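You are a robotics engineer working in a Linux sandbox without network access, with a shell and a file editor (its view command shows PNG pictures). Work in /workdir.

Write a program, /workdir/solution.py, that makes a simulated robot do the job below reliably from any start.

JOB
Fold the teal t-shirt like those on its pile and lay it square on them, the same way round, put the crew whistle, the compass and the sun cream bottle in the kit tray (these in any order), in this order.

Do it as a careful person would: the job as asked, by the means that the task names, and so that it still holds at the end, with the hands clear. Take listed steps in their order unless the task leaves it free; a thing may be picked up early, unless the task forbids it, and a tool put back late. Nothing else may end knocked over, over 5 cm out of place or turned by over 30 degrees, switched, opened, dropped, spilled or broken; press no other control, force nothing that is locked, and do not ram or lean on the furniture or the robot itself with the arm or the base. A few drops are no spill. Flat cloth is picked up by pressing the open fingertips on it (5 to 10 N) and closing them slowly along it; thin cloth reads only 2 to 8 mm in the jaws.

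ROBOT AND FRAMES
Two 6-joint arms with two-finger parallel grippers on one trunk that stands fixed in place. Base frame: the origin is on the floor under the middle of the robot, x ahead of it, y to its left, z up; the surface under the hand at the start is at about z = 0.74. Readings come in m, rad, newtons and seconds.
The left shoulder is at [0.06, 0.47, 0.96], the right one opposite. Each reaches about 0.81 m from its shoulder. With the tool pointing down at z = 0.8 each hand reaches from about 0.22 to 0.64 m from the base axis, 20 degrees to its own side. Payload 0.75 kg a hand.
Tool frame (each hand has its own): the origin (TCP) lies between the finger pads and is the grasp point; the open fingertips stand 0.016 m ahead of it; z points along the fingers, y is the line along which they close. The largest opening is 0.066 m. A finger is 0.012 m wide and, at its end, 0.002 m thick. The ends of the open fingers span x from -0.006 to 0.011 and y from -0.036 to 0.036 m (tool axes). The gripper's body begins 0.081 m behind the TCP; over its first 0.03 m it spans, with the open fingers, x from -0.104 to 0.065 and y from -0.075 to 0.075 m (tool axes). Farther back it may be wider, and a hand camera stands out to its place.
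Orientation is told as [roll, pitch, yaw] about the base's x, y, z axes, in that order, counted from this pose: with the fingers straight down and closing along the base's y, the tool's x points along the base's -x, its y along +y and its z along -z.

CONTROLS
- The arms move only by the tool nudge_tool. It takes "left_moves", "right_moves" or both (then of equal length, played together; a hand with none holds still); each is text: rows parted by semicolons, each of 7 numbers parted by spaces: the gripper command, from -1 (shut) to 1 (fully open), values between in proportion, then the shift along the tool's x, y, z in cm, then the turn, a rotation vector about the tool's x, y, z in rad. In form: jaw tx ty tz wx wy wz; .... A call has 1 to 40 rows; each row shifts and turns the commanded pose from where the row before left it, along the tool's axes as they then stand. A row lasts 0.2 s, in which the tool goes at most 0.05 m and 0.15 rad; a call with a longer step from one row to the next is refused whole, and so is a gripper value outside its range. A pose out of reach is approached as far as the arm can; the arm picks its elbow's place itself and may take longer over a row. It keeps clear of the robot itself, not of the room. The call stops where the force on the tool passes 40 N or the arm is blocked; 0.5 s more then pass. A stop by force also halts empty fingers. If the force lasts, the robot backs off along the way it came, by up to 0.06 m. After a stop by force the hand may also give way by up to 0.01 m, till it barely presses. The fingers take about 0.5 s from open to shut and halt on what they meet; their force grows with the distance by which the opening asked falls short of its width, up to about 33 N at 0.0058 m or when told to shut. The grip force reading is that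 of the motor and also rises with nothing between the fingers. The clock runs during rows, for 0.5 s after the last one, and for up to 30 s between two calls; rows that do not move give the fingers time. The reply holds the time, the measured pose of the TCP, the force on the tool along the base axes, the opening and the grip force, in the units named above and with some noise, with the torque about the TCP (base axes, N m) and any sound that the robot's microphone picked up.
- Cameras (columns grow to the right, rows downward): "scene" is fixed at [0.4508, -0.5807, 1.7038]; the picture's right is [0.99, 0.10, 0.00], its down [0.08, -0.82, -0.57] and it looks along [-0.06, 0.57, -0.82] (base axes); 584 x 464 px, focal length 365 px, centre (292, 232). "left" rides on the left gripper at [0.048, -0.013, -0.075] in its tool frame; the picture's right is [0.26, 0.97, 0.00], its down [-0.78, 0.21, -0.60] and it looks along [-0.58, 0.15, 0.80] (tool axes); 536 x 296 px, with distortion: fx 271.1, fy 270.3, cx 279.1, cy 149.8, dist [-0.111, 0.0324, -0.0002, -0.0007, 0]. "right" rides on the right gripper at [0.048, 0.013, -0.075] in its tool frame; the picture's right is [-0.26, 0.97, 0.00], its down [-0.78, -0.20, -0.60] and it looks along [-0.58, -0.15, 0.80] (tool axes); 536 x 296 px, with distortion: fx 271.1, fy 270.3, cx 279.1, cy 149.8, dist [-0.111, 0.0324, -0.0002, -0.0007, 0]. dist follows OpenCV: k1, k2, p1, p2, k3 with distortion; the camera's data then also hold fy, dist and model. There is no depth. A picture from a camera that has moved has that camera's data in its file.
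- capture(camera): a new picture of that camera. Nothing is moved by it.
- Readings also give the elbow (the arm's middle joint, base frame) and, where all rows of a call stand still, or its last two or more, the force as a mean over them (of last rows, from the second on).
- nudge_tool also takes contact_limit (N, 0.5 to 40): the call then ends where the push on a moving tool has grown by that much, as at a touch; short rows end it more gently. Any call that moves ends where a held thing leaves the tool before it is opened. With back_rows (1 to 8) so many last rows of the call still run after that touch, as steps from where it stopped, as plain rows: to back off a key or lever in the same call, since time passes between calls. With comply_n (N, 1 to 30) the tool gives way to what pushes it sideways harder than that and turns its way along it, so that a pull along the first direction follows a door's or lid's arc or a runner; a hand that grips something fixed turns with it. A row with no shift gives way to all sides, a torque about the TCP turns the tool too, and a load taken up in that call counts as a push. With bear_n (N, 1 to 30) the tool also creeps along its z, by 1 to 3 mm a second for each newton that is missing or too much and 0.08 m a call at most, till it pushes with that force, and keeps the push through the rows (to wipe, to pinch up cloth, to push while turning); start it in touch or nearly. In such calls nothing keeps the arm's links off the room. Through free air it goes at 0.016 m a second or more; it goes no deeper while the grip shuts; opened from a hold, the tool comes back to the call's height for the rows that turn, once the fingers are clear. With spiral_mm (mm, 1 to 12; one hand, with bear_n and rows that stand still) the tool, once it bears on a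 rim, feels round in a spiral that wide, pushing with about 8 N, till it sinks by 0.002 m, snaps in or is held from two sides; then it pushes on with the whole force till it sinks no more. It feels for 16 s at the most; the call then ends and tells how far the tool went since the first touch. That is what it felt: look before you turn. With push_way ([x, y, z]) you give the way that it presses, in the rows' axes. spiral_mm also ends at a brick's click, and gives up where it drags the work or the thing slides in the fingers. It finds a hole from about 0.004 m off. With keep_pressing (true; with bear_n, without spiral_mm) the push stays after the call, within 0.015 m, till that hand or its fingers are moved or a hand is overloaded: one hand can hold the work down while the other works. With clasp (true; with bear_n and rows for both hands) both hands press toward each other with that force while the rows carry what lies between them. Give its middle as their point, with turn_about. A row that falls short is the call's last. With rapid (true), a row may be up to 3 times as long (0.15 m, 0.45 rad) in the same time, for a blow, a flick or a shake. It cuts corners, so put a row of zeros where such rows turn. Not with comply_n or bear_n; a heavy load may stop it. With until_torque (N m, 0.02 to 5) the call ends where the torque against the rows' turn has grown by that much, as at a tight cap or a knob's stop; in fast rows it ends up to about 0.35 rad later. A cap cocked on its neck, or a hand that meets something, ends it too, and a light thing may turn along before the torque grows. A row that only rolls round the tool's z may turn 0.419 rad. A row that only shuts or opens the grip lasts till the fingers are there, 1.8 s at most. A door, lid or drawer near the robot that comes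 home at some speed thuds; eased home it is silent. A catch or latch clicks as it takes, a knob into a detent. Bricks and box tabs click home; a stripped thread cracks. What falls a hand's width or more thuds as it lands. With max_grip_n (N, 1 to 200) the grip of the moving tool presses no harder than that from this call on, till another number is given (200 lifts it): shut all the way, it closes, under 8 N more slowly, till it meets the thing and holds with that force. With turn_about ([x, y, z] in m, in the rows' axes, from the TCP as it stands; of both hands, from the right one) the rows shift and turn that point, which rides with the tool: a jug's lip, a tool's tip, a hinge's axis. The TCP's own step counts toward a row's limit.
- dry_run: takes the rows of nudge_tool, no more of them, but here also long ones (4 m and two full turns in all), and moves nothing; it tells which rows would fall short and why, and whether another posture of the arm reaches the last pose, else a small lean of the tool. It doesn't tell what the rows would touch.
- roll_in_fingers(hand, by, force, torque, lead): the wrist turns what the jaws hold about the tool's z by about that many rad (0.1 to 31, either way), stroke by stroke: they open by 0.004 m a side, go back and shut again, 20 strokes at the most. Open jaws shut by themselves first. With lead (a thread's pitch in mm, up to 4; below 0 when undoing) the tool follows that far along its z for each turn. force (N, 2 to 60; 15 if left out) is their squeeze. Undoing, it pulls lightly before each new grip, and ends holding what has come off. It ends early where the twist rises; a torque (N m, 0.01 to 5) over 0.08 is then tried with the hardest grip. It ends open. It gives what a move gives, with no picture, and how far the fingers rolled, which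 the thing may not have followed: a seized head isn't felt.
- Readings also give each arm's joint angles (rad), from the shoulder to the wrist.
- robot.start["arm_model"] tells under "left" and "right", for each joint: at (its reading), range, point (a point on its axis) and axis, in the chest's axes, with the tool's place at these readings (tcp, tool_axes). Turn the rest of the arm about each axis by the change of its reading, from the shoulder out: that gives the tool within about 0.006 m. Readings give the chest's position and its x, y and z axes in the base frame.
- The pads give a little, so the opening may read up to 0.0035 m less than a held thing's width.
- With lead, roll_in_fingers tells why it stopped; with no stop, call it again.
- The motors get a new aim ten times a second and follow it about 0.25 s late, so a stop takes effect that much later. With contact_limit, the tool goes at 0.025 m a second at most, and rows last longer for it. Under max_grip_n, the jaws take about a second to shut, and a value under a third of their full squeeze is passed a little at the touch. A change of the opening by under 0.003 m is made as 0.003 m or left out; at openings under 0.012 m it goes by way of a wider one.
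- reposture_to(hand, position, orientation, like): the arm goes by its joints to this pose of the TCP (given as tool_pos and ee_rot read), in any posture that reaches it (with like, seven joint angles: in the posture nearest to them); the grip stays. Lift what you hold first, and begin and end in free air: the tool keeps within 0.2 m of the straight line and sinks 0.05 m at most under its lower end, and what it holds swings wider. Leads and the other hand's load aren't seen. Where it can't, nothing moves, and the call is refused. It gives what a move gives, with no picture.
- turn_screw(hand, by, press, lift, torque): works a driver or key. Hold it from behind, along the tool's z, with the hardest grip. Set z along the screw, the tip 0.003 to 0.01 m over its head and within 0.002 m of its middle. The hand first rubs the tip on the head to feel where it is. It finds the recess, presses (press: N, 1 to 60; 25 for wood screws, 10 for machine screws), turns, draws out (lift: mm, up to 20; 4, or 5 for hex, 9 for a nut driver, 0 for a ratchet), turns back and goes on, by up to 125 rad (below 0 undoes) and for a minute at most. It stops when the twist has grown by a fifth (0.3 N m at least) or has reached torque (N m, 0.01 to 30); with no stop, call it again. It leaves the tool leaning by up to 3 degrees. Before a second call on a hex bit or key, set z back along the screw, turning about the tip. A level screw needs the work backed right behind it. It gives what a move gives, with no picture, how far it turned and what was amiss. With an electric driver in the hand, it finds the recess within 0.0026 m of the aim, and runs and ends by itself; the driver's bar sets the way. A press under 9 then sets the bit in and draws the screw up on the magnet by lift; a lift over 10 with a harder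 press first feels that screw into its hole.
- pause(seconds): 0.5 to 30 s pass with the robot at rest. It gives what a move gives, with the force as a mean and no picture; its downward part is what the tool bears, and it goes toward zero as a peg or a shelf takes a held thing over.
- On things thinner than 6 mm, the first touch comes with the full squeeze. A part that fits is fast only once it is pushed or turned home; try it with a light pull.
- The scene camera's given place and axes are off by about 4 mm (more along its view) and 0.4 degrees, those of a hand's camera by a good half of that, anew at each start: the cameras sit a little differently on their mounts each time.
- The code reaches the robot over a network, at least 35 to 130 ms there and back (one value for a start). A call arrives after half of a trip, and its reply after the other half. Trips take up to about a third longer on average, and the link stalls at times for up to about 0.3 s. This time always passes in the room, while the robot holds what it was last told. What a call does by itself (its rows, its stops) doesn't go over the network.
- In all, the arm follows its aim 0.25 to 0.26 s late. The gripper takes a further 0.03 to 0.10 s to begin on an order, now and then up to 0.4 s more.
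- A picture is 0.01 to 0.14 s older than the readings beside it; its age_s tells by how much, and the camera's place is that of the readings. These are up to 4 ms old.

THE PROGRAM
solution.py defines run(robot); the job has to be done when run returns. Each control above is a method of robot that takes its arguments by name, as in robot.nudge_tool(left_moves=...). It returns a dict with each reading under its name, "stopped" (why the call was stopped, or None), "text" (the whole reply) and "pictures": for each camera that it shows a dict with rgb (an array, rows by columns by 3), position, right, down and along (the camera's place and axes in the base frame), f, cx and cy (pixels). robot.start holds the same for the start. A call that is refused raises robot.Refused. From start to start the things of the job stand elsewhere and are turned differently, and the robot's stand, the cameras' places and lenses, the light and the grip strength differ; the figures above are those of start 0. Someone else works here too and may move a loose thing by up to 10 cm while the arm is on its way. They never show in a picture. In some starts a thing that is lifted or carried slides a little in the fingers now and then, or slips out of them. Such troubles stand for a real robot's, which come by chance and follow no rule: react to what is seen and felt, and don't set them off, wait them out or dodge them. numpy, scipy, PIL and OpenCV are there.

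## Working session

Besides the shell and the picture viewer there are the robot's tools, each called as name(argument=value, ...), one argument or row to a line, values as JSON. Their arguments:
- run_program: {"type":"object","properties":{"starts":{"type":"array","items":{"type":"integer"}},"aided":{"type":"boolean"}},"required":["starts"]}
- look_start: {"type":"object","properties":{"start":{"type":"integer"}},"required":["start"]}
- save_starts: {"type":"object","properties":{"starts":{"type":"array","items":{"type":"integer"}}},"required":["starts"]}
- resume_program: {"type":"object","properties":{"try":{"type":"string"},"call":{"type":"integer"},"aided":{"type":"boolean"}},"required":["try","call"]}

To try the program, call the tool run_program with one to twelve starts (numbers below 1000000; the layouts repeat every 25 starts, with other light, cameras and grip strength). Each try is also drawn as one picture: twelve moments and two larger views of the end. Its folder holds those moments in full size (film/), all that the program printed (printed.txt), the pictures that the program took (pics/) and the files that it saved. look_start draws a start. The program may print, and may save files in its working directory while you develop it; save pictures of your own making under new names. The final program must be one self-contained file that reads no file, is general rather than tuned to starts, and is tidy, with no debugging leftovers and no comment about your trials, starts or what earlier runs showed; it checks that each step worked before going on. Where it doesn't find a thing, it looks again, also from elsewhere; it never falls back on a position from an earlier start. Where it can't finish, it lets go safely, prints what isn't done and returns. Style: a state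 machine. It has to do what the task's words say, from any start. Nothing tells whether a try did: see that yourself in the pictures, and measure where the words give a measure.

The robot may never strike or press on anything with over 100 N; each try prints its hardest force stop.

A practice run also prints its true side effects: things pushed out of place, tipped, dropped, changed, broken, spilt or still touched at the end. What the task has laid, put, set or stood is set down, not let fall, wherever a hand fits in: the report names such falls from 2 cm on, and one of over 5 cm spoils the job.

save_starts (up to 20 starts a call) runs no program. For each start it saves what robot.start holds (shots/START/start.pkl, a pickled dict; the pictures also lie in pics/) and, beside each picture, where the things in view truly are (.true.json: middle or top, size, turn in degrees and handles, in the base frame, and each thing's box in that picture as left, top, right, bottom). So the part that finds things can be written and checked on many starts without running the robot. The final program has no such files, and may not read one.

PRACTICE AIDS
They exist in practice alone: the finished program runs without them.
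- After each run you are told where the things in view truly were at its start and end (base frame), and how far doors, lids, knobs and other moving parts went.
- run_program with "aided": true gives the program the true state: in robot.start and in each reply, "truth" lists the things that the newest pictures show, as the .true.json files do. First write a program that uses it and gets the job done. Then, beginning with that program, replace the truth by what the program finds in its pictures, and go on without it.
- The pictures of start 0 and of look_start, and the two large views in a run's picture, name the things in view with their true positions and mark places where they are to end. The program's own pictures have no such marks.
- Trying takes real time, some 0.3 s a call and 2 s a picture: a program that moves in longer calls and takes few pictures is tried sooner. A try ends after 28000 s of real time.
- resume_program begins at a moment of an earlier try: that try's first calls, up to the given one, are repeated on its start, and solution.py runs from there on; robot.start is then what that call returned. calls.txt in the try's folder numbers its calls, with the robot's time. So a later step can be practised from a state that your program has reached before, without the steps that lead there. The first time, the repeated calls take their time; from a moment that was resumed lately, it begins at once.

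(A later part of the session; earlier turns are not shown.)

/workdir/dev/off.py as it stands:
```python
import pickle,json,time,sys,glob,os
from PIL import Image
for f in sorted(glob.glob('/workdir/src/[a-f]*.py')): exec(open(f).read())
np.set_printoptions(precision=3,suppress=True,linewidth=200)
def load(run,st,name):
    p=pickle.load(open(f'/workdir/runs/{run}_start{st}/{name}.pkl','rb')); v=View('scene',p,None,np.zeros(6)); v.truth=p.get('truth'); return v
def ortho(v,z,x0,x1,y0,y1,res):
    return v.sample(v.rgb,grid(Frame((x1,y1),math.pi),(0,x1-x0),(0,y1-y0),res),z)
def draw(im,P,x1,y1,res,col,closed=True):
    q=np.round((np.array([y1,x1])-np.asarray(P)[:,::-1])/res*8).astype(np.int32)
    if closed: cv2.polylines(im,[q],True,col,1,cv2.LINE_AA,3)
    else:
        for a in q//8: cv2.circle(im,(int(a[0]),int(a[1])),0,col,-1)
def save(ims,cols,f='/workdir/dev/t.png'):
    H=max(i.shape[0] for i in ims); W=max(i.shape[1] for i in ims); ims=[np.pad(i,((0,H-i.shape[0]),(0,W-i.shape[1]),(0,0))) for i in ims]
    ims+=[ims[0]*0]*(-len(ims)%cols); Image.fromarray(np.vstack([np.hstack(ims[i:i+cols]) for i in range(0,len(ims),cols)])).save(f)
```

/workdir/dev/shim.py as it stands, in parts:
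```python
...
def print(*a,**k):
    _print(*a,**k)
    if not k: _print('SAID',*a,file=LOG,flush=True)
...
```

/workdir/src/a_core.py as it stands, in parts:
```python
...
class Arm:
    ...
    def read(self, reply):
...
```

run_program(
  starts=[500,501,502,503,504,510,513,515,516,517,519,520],
  aided=true,
)

```text
start 500: the program ran to its end; ended at 297 s after 167 calls; force stops 0; side effects: none; picture: runs/039_start500/film.png
truly, at the start (base frame, m): teal t-shirt middle [0.461, 0.05, 0.742], its own corners (two of the hem, then the upper outer ends) [[0.23, -0.117, 0.742], [0.23, 0.216, 0.742], [0.576, 0.302, 0.743], [0.576, -0.202, 0.743]], the middle of its top edge [0.664, 0.05, 0.742], 100% lying open; crew whistle middle [0.37, 0.589, 0.75], turned -113.0 degrees; kit tray top [0.375, 0.354, 0.744], turned -97.0 degrees; compass middle [0.272, 0.612, 0.749], turned 41.0 degrees; sun cream bottle middle [0.575, -0.423, 0.783], turned 8.0 degrees; kit tray middle [0.375, 0.354, 0.757], turned -97.0 degrees; folded teal t-shirt middle [0.389, -0.347, 0.771], turned -77.0 degrees; folded teal t-shirt middle [0.388, -0.338, 0.75], turned -79.0 degrees
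truly, at the end (base frame, m): teal t-shirt middle [0.377, -0.354, 0.795], its own corners (two of the hem, then the upper outer ends) [[0.446, -0.304, 0.791], [0.449, -0.356, 0.794], [0.41, -0.324, 0.787], [0.425, -0.386, 0.799]], the middle of its top edge [0.487, -0.325, 0.783], 28% lying open; crew whistle middle [0.39, 0.324, 0.754], turned 174.0 degrees; kit tray top [0.372, 0.362, 0.744], turned -94.0 degrees; compass middle [0.395, 0.393, 0.753], turned 125.0 degrees; sun cream bottle middle [0.332, 0.377, 0.765], turned -145.0 degrees; folded teal t-shirt middle [0.389, -0.348, 0.771], turned -76.0 degrees; kit tray middle [0.372, 0.362, 0.757], turned -94.0 degrees; folded teal t-shirt middle [0.388, -0.338, 0.75], turned -79.0 degrees
pass_on: faked slip
The job is done.

start 501: the program ran to its end; ended at 307 s after 187 calls; force stops 0; side effects: none; picture: runs/039_start501/film.png
truly, at the start (base frame, m): teal t-shirt middle [0.461, 0.05, 0.742], its own corners (two of the hem, then the upper outer ends) [[0.229, -0.117, 0.742], [0.23, 0.216, 0.742], [0.576, 0.302, 0.743], [0.576, -0.203, 0.743]], the middle of its top edge [0.664, 0.05, 0.742], 100% lying open; crew whistle middle [0.237, 0.548, 0.75], turned -21.0 degrees; kit tray top [0.319, 0.339, 0.744], turned -88.0 degrees; compass middle [0.388, 0.487, 0.749], turned 152.0 degrees; sun cream bottle middle [0.611, -0.25, 0.783], turned -87.0 degrees; kit tray middle [0.319, 0.339, 0.757], turned -88.0 degrees; folded teal t-shirt middle [0.337, -0.302, 0.771], turned -91.0 degrees; folded teal t-shirt middle [0.336, -0.301, 0.75], turned -94.0 degrees
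truly, at the end (base frame, m): teal t-shirt middle [0.325, -0.303, 0.795], its own corners (two of the hem, then the upper outer ends) [[0.429, -0.282, 0.795], [0.419, -0.326, 0.791], [0.34, -0.273, 0.791], [0.353, -0.345, 0.796]], the middle of its top edge [0.432, -0.306, 0.792], 26% lying open; crew whistle middle [0.344, 0.308, 0.754], turned 5.0 degrees; kit tray top [0.319, 0.339, 0.744], turned -88.0 degrees; compass middle [0.333, 0.371, 0.753], turned 67.0 degrees; sun cream bottle middle [0.279, 0.32, 0.765], turned 69.0 degrees; kit tray middle [0.319, 0.339, 0.757], turned -88.0 degrees; folded teal t-shirt middle [0.337, -0.302, 0.771], turned -91.0 degrees; folded teal t-shirt middle [0.336, -0.301, 0.75], turned -94.0 degrees
pass_on: faked slip
The job is done.

start 502: the program ran to its end; ended at 302 s after 170 calls; force stops 0; side effects: none; picture: runs/039_start502/film.png
truly, at the start (base frame, m): teal t-shirt middle [0.461, 0.05, 0.742], its own corners (two of the hem, then the upper outer ends) [[0.23, -0.117, 0.742], [0.23, 0.216, 0.742], [0.576, 0.302, 0.743], [0.576, -0.202, 0.743]], the middle of its top edge [0.664, 0.05, 0.742], 100% lying open; crew whistle middle [0.455, 0.477, 0.75], turned 179.0 degrees; kit tray top [0.309, 0.404, 0.744], turned -83.0 degrees; compass middle [0.462, 0.535, 0.749], turned -172.0 degrees; sun cream bottle middle [0.626, -0.336, 0.783], turned 150.0 degrees; kit tray middle [0.309, 0.404, 0.757], turned -83.0 degrees; folded teal t-shirt middle [0.367, -0.329, 0.771], turned -104.0 degrees; folded teal t-shirt middle [0.365, -0.327, 0.75], turned -107.0 degrees
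truly, at the end (base frame, m): teal t-shirt middle [0.35, -0.327, 0.795], its own corners (two of the hem, then the upper outer ends) [[0.43, -0.325, 0.791], [0.42, -0.372, 0.79], [0.393, -0.301, 0.791], [0.368, -0.382, 0.797]], the middle of its top edge [0.462, -0.352, 0.783], 28% lying open; crew whistle middle [0.336, 0.368, 0.754], turned -178.0 degrees; kit tray top [0.309, 0.404, 0.744], turned -83.0 degrees; compass middle [0.326, 0.43, 0.753], turned 151.0 degrees; sun cream bottle middle [0.272, 0.398, 0.787], turned -173.0 degrees; kit tray middle [0.309, 0.404, 0.757], turned -83.0 degrees; folded teal t-shirt middle [0.367, -0.329, 0.771], turned -104.0 degrees; folded teal t-shirt middle [0.365, -0.327, 0.75], turned -107.0 degrees
put_in_tray: faked slip
The job is done.

start 503: the program ran to its end; ended at 275 s after 156 calls; force stops 0; side effects: none; picture: runs/039_start503/film.png
truly, at the start (base frame, m): teal t-shirt middle [0.461, 0.05, 0.742], its own corners (two of the hem, then the upper outer ends) [[0.229, -0.117, 0.742], [0.23, 0.216, 0.742], [0.576, 0.302, 0.743], [0.576, -0.203, 0.743]], the middle of its top edge [0.664, 0.05, 0.742], 100% lying open; crew whistle middle [0.507, 0.326, 0.75], turned 82.0 degrees; kit tray top [0.343, 0.382, 0.744], turned -59.0 degrees; compass middle [0.321, 0.531, 0.749], turned 176.0 degrees; sun cream bottle middle [0.547, -0.288, 0.783], turned -130.0 degrees; kit tray middle [0.343, 0.382, 0.757], turned -59.0 degrees; folded teal t-shirt middle [0.346, -0.318, 0.771], turned -88.0 degrees; folded teal t-shirt middle [0.345, -0.315, 0.75], turned -91.0 degrees
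truly, at the end (base frame, m): teal t-shirt middle [0.334, -0.327, 0.795], its own corners (two of the hem, then the upper outer ends) [[0.41, -0.312, 0.795], [0.415, -0.344, 0.791], [0.374, -0.285, 0.791], [0.358, -0.379, 0.795]], the middle of its top edge [0.448, -0.321, 0.783], 26% lying open; crew whistle middle [0.385, 0.372, 0.754], turned 32.0 degrees; kit tray top [0.343, 0.382, 0.744], turned -59.0 degrees; compass middle [0.355, 0.429, 0.753], turned 111.0 degrees; sun cream bottle middle [0.307, 0.389, 0.758], turned 161.0 degrees; kit tray middle [0.343, 0.382, 0.757], turned -59.0 degrees; folded teal t-shirt middle [0.346, -0.318, 0.771], turned -88.0 degrees; folded teal t-shirt middle [0.345, -0.315, 0.75], turned -91.0 degrees
put_in_tray: faked slip
The job is done.

start 504: the program ran to its end; ended at 303 s after 174 calls; force stops 0; side effects: none; picture: runs/039_start504/film.png
truly, at the start (base frame, m): teal t-shirt middle [0.461, 0.05, 0.742], its own corners (two of the hem, then the upper outer ends) [[0.229, -0.117, 0.742], [0.23, 0.216, 0.742], [0.576, 0.302, 0.743], [0.576, -0.203, 0.743]], the middle of its top edge [0.664, 0.05, 0.742], 100% lying open; crew whistle middle [0.497, 0.569, 0.75], turned -150.0 degrees; kit tray top [0.394, 0.371, 0.744], turned -74.0 degrees; compass middle [0.239, 0.449, 0.749], turned 18.0 degrees; sun cream bottle middle [0.566, -0.258, 0.783], turned 113.0 degrees; kit tray middle [0.394, 0.371, 0.757], turned -74.0 degrees; folded teal t-shirt middle [0.353, -0.288, 0.771], turned -89.0 degrees; folded teal t-shirt middle [0.351, -0.285, 0.75], turned -91.0 degrees
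truly, at the end (base frame, m): teal t-shirt middle [0.338, -0.287, 0.795], its own corners (two of the hem, then the upper outer ends) [[0.413, -0.258, 0.791], [0.414, -0.306, 0.794], [0.37, -0.249, 0.791], [0.371, -0.333, 0.805]], the middle of its top edge [0.451, -0.289, 0.79], 27% lying open; crew whistle middle [0.423, 0.341, 0.754], turned -168.0 degrees; kit tray top [0.394, 0.371, 0.744], turned -74.0 degrees; compass middle [0.405, 0.406, 0.753], turned -80.0 degrees; sun cream bottle middle [0.359, 0.348, 0.758], turned 15.0 degrees; kit tray middle [0.394, 0.371, 0.757], turned -74.0 degrees; folded teal t-shirt middle [0.353, -0.292, 0.771], turned -88.0 degrees; folded teal t-shirt middle [0.351, -0.285, 0.75], turned -91.0 degrees
put_in_tray: faked slip
The job is done.

start 510: the program ran to its end; ended at 295 s after 176 calls; force stops 0; side effects: none; picture: runs/039_start510/film.png
truly, at the start (base frame, m): teal t-shirt middle [0.411, 0.05, 0.742], its own corners (two of the hem, then the upper outer ends) [[0.179, -0.117, 0.742], [0.18, 0.216, 0.742], [0.526, 0.302, 0.743], [0.526, -0.203, 0.743]], the middle of its top edge [0.614, 0.05, 0.742], 100% lying open; crew whistle middle [0.306, 0.505, 0.75], turned -61.0 degrees; kit tray top [0.274, 0.337, 0.744], turned -87.0 degrees; compass middle [0.448, 0.361, 0.749], turned -50.0 degrees; sun cream bottle middle [0.591, -0.23, 0.783], turned 27.0 degrees; kit tray middle [0.274, 0.337, 0.757], turned -87.0 degrees; folded teal t-shirt middle [0.313, -0.321, 0.771], turned -74.0 degrees; folded teal t-shirt middle [0.312, -0.314, 0.75], turned -76.0 degrees
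truly, at the end (base frame, m): teal t-shirt middle [0.305, -0.325, 0.794], its own corners (two of the hem, then the upper outer ends) [[0.379, -0.274, 0.791], [0.385, -0.328, 0.794], [0.325, -0.305, 0.787], [0.334, -0.359, 0.795]], the middle of its top edge [0.415, -0.293, 0.783], 28% lying open; crew whistle middle [0.294, 0.293, 0.754], turned -1.0 degrees; kit tray top [0.274, 0.332, 0.744], turned -87.0 degrees; compass middle [0.295, 0.363, 0.753], turned -69.0 degrees; sun cream bottle middle [0.232, 0.333, 0.787], turned -2.0 degrees; folded teal t-shirt middle [0.314, -0.322, 0.771], turned -73.0 degrees; kit tray middle [0.274, 0.332, 0.757], turned -87.0 degrees; folded teal t-shirt middle [0.312, -0.314, 0.75], turned -76.0 degrees
put_in_tray: faked slip
The job is done.

start 513: the program ran to its end; ended at 294 s after 175 calls; force stops 0; side effects: none; picture: runs/039_start513/film.png
truly, at the start (base frame, m): teal t-shirt middle [0.461, 0.05, 0.742], its own corners (two of the hem, then the upper outer ends) [[0.23, -0.117, 0.742], [0.23, 0.216, 0.742], [0.576, 0.302, 0.743], [0.576, -0.202, 0.743]], the middle of its top edge [0.664, 0.05, 0.742], 100% lying open; crew whistle middle [0.334, 0.594, 0.75], turned 42.0 degrees; kit tray top [0.311, 0.379, 0.744], turned -75.0 degrees; compass middle [0.535, 0.376, 0.749], turned -84.0 degrees; sun cream bottle middle [0.542, -0.271, 0.783], turned 34.0 degrees; kit tray middle [0.311, 0.379, 0.757], turned -75.0 degrees; folded teal t-shirt middle [0.364, -0.298, 0.771], turned -81.0 degrees; folded teal t-shirt middle [0.364, -0.29, 0.75], turned -84.0 degrees
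truly, at the end (base frame, m): teal t-shirt middle [0.35, -0.301, 0.793], its own corners (two of the hem, then the upper outer ends) [[0.419, -0.25, 0.792], [0.428, -0.314, 0.791], [0.378, -0.265, 0.791], [0.394, -0.321, 0.795]], the middle of its top edge [0.469, -0.291, 0.783], 30% lying open; crew whistle middle [0.339, 0.354, 0.754], turned 16.0 degrees; kit tray top [0.311, 0.379, 0.744], turned -75.0 degrees; compass middle [0.323, 0.414, 0.753], turned -152.0 degrees; sun cream bottle middle [0.278, 0.371, 0.787], turned 16.0 degrees; kit tray middle [0.311, 0.379, 0.757], turned -75.0 degrees; folded teal t-shirt middle [0.365, -0.302, 0.771], turned -81.0 degrees; folded teal t-shirt middle [0.364, -0.29, 0.75], turned -84.0 degrees
put_in_tray: faked slip
The job is done.

start 515: the program ran to its end; ended at 271 s after 160 calls; force stops 0; side effects: crew whistle was let fall 3 cm into its place; picture: runs/039_start515/film.png
truly, at the start (base frame, m): teal t-shirt middle [0.461, 0.05, 0.742], its own corners (two of the hem, then the upper outer ends) [[0.229, -0.117, 0.742], [0.23, 0.216, 0.742], [0.576, 0.302, 0.743], [0.576, -0.203, 0.743]], the middle of its top edge [0.664, 0.05, 0.742], 100% lying open; crew whistle middle [0.426, 0.519, 0.75], turned 171.0 degrees; kit tray top [0.352, 0.353, 0.744], turned -72.0 degrees; compass middle [0.309, 0.632, 0.749], turned -23.0 degrees; sun cream bottle middle [0.545, -0.274, 0.783], turned -41.0 degrees; kit tray middle [0.352, 0.353, 0.757], turned -72.0 degrees; folded teal t-shirt middle [0.349, -0.297, 0.771], turned -85.0 degrees; folded teal t-shirt middle [0.349, -0.291, 0.75], turned -87.0 degrees
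truly, at the end (base frame, m): teal t-shirt middle [0.335, -0.298, 0.794], its own corners (two of the hem, then the upper outer ends) [[0.411, -0.258, 0.791], [0.414, -0.303, 0.791], [0.358, -0.266, 0.791], [0.362, -0.328, 0.796]], the middle of its top edge [0.451, -0.291, 0.783], 29% lying open; crew whistle middle [0.389, 0.409, 0.755], turned 105.0 degrees; kit tray top [0.352, 0.353, 0.744], turned -72.0 degrees; compass middle [0.358, 0.388, 0.753], turned -93.0 degrees; sun cream bottle middle [0.315, 0.342, 0.787], turned 20.0 degrees; kit tray middle [0.352, 0.353, 0.757], turned -72.0 degrees; folded teal t-shirt middle [0.349, -0.301, 0.771], turned -84.0 degrees; folded teal t-shirt middle [0.349, -0.291, 0.75], turned -87.0 degrees
put_in_tray: faked slip
The job is done.

start 516: the program ran to its end; ended at 742 s after 514 calls; force stops 0; side effects: crew whistle was let fall 4 cm into its place; picture: runs/039_start516/film.png
truly, at the start (base frame, m): teal t-shirt middle [0.461, 0.05, 0.742], its own corners (two of the hem, then the upper outer ends) [[0.23, -0.117, 0.742], [0.23, 0.216, 0.742], [0.576, 0.302, 0.743], [0.576, -0.202, 0.743]], the middle of its top edge [0.664, 0.05, 0.742], 100% lying open; crew whistle middle [0.445, 0.491, 0.75], turned 101.0 degrees; kit tray top [0.326, 0.359, 0.744], turned -89.0 degrees; compass middle [0.356, 0.562, 0.749], turned 14.0 degrees; sun cream bottle middle [0.609, -0.231, 0.783], turned -132.0 degrees; kit tray middle [0.326, 0.359, 0.757], turned -89.0 degrees; folded teal t-shirt middle [0.424, -0.339, 0.771], turned -75.0 degrees; folded teal t-shirt middle [0.423, -0.33, 0.75], turned -78.0 degrees
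truly, at the end (base frame, m): teal t-shirt middle [0.413, -0.35, 0.795], its own corners (two of the hem, then the upper outer ends) [[0.478, -0.304, 0.79], [0.49, -0.348, 0.794], [0.443, -0.313, 0.79], [0.452, -0.384, 0.798]], the middle of its top edge [0.523, -0.318, 0.783], 29% lying open; crew whistle middle [0.422, 0.493, 0.746], turned 143.0 degrees; kit tray top [0.326, 0.359, 0.744], turned -89.0 degrees; compass middle [0.338, 0.388, 0.753], turned -77.0 degrees; sun cream bottle middle [0.609, -0.231, 0.783], turned -132.0 degrees; kit tray middle [0.326, 0.359, 0.757], turned -89.0 degrees; folded teal t-shirt middle [0.424, -0.339, 0.771], turned -75.0 degrees; folded teal t-shirt middle [0.423, -0.33, 0.75], turned -78.0 degrees
put_in_tray: faked slip
find_thing: the whistle is not to be seen
find_thing: the whistle is not to be seen
find_thing: the whistle is not to be seen
find_thing: the whistle is not to be seen
find_thing: the whistle is not to be seen
find_thing: the whistle is not to be seen
find_thing: the whistle is not to be seen
find_thing: the whistle is not to be seen
find_thing: the whistle is not to be seen
find_thing: the whistle is not to be seen
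Giving up at the step check_tray
Not done: the whistle is not in the kit tray; the sun cream bottle is not in the kit tray

start 517: the program ran to its end; ended at 327 s after 189 calls; force stops 0; side effects: none; picture: runs/039_start517/film.png
truly, at the start (base frame, m): teal t-shirt middle [0.461, 0.05, 0.742], its own corners (two of the hem, then the upper outer ends) [[0.23, -0.117, 0.742], [0.23, 0.216, 0.742], [0.576, 0.302, 0.743], [0.576, -0.202, 0.743]], the middle of its top edge [0.664, 0.05, 0.742], 100% lying open; crew whistle middle [0.526, 0.451, 0.75], turned 164.0 degrees; kit tray top [0.316, 0.355, 0.744], turned -83.0 degrees; compass middle [0.292, 0.576, 0.749], turned -165.0 degrees; sun cream bottle middle [0.54, -0.305, 0.783], turned -29.0 degrees; kit tray middle [0.316, 0.355, 0.757], turned -83.0 degrees; folded teal t-shirt middle [0.348, -0.291, 0.771], turned -93.0 degrees; folded teal t-shirt middle [0.347, -0.29, 0.75], turned -95.0 degrees
truly, at the end (base frame, m): teal t-shirt middle [0.335, -0.289, 0.794], its own corners (two of the hem, then the upper outer ends) [[0.412, -0.267, 0.791], [0.401, -0.315, 0.79], [0.372, -0.278, 0.787], [0.372, -0.342, 0.796]], the middle of its top edge [0.452, -0.303, 0.783], 28% lying open; crew whistle middle [0.34, 0.323, 0.754], turned -175.0 degrees; kit tray top [0.316, 0.355, 0.744], turned -83.0 degrees; compass middle [0.331, 0.387, 0.753], turned 111.0 degrees; sun cream bottle middle [0.274, 0.358, 0.787], turned 6.0 degrees; kit tray middle [0.316, 0.355, 0.757], turned -83.0 degrees; folded teal t-shirt middle [0.348, -0.291, 0.771], turned -93.0 degrees; folded teal t-shirt middle [0.347, -0.29, 0.75], turned -95.0 degrees
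put_in_tray: faked slip
pick_up: the fingers missed the whistle
The job is done.

start 519: the program ran to its end; ended at 305 s after 172 calls; force stops 0; side effects: none; picture: runs/039_start519/film.png
truly, at the start (base frame, m): teal t-shirt middle [0.461, 0.05, 0.742], its own corners (two of the hem, then the upper outer ends) [[0.229, -0.117, 0.742], [0.23, 0.216, 0.742], [0.576, 0.302, 0.743], [0.576, -0.203, 0.743]], the middle of its top edge [0.664, 0.05, 0.742], 100% lying open; crew whistle middle [0.378, 0.521, 0.75], turned -171.0 degrees; kit tray top [0.339, 0.381, 0.744], turned -110.0 degrees; compass middle [0.302, 0.588, 0.749], turned -1.0 degrees; sun cream bottle middle [0.699, -0.309, 0.783], turned -34.0 degrees; kit tray middle [0.339, 0.381, 0.757], turned -110.0 degrees; folded teal t-shirt middle [0.402, -0.342, 0.771], turned -106.0 degrees; folded teal t-shirt middle [0.401, -0.339, 0.75], turned -109.0 degrees
truly, at the end (base frame, m): teal t-shirt middle [0.392, -0.346, 0.796], its own corners (two of the hem, then the upper outer ends) [[0.479, -0.349, 0.793], [0.461, -0.403, 0.791], [0.44, -0.361, 0.788], [0.406, -0.382, 0.795]], the middle of its top edge [0.496, -0.376, 0.783], 27% lying open; crew whistle middle [0.347, 0.341, 0.754], turned 161.0 degrees; kit tray top [0.339, 0.381, 0.744], turned -110.0 degrees; compass middle [0.368, 0.41, 0.753], turned 114.0 degrees; sun cream bottle middle [0.303, 0.401, 0.787], turned -16.0 degrees; kit tray middle [0.339, 0.381, 0.757], turned -110.0 degrees; folded teal t-shirt middle [0.402, -0.342, 0.771], turned -106.0 degrees; folded teal t-shirt middle [0.401, -0.339, 0.75], turned -109.0 degrees
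put_in_tray: the tray is not where it was, or the place in it is taken
The job is done.

start 520: the program ran to its end; ended at 265 s after 154 calls; force stops 0; side effects: none; picture: runs/039_start520/film.png
truly, at the start (base frame, m): teal t-shirt middle [0.461, -0.05, 0.742], its own corners (two of the hem, then the upper outer ends) [[0.229, -0.217, 0.742], [0.23, 0.116, 0.742], [0.576, 0.202, 0.743], [0.576, -0.303, 0.743]], the middle of its top edge [0.664, -0.05, 0.742], 100% lying open; crew whistle middle [0.281, 0.403, 0.75], turned 14.0 degrees; kit tray top [0.525, 0.41, 0.744], turned 168.0 degrees; compass middle [0.383, 0.48, 0.749], turned 83.0 degrees; sun cream bottle middle [0.638, -0.316, 0.783], turned 172.0 degrees; kit tray middle [0.525, 0.41, 0.757], turned 168.0 degrees
truly, at the end (base frame, m): teal t-shirt middle [0.402, -0.438, 0.795], its own corners (two of the hem, then the upper outer ends) [[0.474, -0.416, 0.791], [0.471, -0.463, 0.79], [0.45, -0.444, 0.789], [0.425, -0.454, 0.795]], the middle of its top edge [0.519, -0.457, 0.783], 28% lying open; crew whistle middle [0.544, 0.364, 0.754], turned -19.0 degrees; kit tray top [0.525, 0.41, 0.744], turned 168.0 degrees; compass middle [0.554, 0.438, 0.753], turned 158.0 degrees; sun cream bottle middle [0.49, 0.421, 0.787], turned 165.0 degrees; folded teal t-shirt middle [0.415, -0.439, 0.771], turned -93.0 degrees; folded teal t-shirt middle [0.414, -0.439, 0.75], turned -96.0 degrees; kit tray middle [0.525, 0.41, 0.757], turned 168.0 degrees
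The job is done.
```

```bash
cd /workdir; for s in 516 517 500 501; do echo == $s; awk '/FAULT/{f=1} f' runs/039_start$s/log.txt | grep -E "find_thing find|find_thing pick|PICK|SAID|pic find|pic pick" | grep -v "kit tra" | head -12 | cut -c1-110; done; python - <<'E'
exec(open('/workdir/dev/off.py').read())
for st,n in ((516,'find_thing_l2'),(517,'find_thing_l2'),(500,'find_thing_l2'),(501,'find_thing_l2')):
    print([t for t in load('039',st,n).truth if 'whistle' in t['name'] or 'bottle' in t['name']])
E
```

```text
== 516
SAID put_in_tray: faked slip
   pic find_thing_l2 c123
   find_thing find_thing_l2 compass (0.338,0.384,0.00) shape0 fit=0.95 view=1.00
   find_thing find_thing_l2 whistle (0.431,0.482,2.71) shape1 fit=0.60 view=1.00
   pic find_thing_l3 c125
   find_thing find_thing_l3 whistle (0.431,0.483,2.79) shape1 fit=0.59 view=1.00
   pic find_thing_l4 c127
   find_thing find_thing_l4 compass (0.336,0.382,0.00) shape0 fit=0.96 view=1.00
   find_thing find_thing_l4 whistle (0.429,0.481,2.09) shape0 fit=0.59 view=1.00
   pic find_thing_l5 c129
   find_thing find_thing_l5 whistle (0.431,0.485,2.88) shape1 fit=0.59 view=1.00
   pic find_thing_l6 c131
== 517
SAID put_in_tray: faked slip
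   pic find_thing_l2 c126
   find_thing find_thing_l2 compass (0.336,0.389,0.00) shape0 fit=0.96 view=1.00
   find_thing find_thing_l2 whistle (0.531,0.438,3.05) shape0 fit=0.84 view=1.00
   pic pick_up_l2 c128
   find_thing pick_up_l2 whistle (0.534,0.427,3.05) shape0 fit=0.85 view=1.00
SAID pick_up: the fingers missed the whistle
   pic find_thing_l3 c137
   find_thing find_thing_l3 compass (0.336,0.389,0.00) shape0 fit=0.97 view=1.00
   find_thing find_thing_l3 whistle (0.561,0.368,3.05) shape0 fit=0.84 view=1.00
   pic find_thing_l4 c139
   find_thing find_thing_l4 whistle (0.563,0.367,3.05) shape0 fit=0.84 view=1.00
== 500
SAID pass_on: faked slip
   pic find_thing_r1 c134
   find_thing find_thing_r1 sun cre (0.488,-0.076,0.26) shape1 fit=0.70 view=1.00
   pic pick_up_r1 c136
   find_thing pick_up_r1 sun cre (0.494,-0.079,0.26) shape1 fit=0.72 view=1.00
   pick_up PICK sun cream bottle tilt -0.00 gap 0.0278
   pic find_thing_r2 c148
   find_thing find_thing_r2 sun cre (0.387,0.000,0.00) shape1 fit=0.68 view=1.00
   pic pick_up_l2 c151
   find_thing pick_up_l2 sun cre (0.377,-0.005,0.00) shape0 fit=0.78 view=0.98
   pick_up PICK sun cream bottle tilt 0.00 gap 0.0275
SAID The job is done.
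== 501
SAID pass_on: faked slip
   pic find_thing_r1 c153
   find_thing find_thing_r1 sun cre (0.478,-0.042,2.53) shape1 fit=0.67 view=1.00
   pic pick_up_r1 c155
   find_thing pick_up_r1 sun cre (0.468,-0.032,2.36) shape0 fit=0.76 view=1.00
   pick_up PICK sun cream bottle tilt 0.01 gap 0.029
   pic find_thing_r2 c167
   find_thing find_thing_r2 sun cre (0.413,-0.006,2.71) shape1 fit=0.67 view=1.00
   pic pick_up_l2 c170
   find_thing pick_up_l2 sun cre (0.399,-0.004,2.53) shape0 fit=0.74 view=0.99
   pick_up PICK sun cream bottle tilt 0.00 gap 0.0275
SAID The job is done.
[{'name': 'crew whistle', 'centre': [0.422, 0.493, 0.746], 'size': [0.056, 0.023, 0.02], 'yaw': 143.0, 'tilt': 90, 'foot_top_z': [0.727, 0.766]}, {'name': 'sun cream bottle', 'centre': [0.609, -0.231, 0.783], 'size': [0.042, 0.028, 0.086], 'yaw': -132.0, 'tilt': 0, 'foot_top_z': [0.74, 0.826]}]
[{'name': 'crew whistle', 'centre': [0.508, 0.435, 0.75], 'size': [0.056, 0.023, 0.02], 'yaw': 178.0, 'tilt': 0, 'foot_top_z': [0.74, 0.76]}, {'name': 'sun cream bottle', 'centre': [0.54, -0.305, 0.783], 'size': [0.042, 0.028, 0.086], 'yaw': -29.0, 'tilt': 0, 'foot_top_z': [0.74, 0.826]}]Traceback (most recent call last):
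  File "<stdin>", line 3, in <module>
  File "<string>", line 6, in load
FileNotFoundError: [Errno 2] No such file or directory: '/workdir/runs/039_start500/find_thing_l2.pkl'
```

```bash
cd /workdir; N=250 python dev/show.py 039 516 4 find_thing_l2:0.425:0.49:0.05:-0.75 find_thing_l4:0.425:0.49:0.05:-0.75 find_thing_l1:0.44:0.49:0.05:-0.75 pick_up_l1:0.44:0.49:0.05:-0.75; cp dev/t.png dev/t1.png; N=250 python dev/show.py 039 500 4 find_thing_r1:0.49:-0.078:0.08:-0.76 pick_up_r1:0.49:-0.078:0.08:-0.76 find_thing_r2:0.39:0:0.08:-0.76 pick_up_l2:0.39:0:0.08:-0.76; cp dev/t.png dev/t2.png;  python dev/show.py 039 500,502,519,520 4 put_in_tray_l0 put_in_tray_l1 put_in_tray_l2 ; python - <<'E'
from PIL import Image
import numpy as np
I=[np.array(Image.open('/workdir/dev/'+f)) for f in ('t1.png','t2.png','t.png')]; W=max(i.shape[1] for i in I)
Image.fromarray(np.vstack([np.pad(i,((0,0),(0,W-i.shape[1]),(0,0))) for i in I])).save('/workdir/dev/t.png')
E
```

```text
(no output)
```

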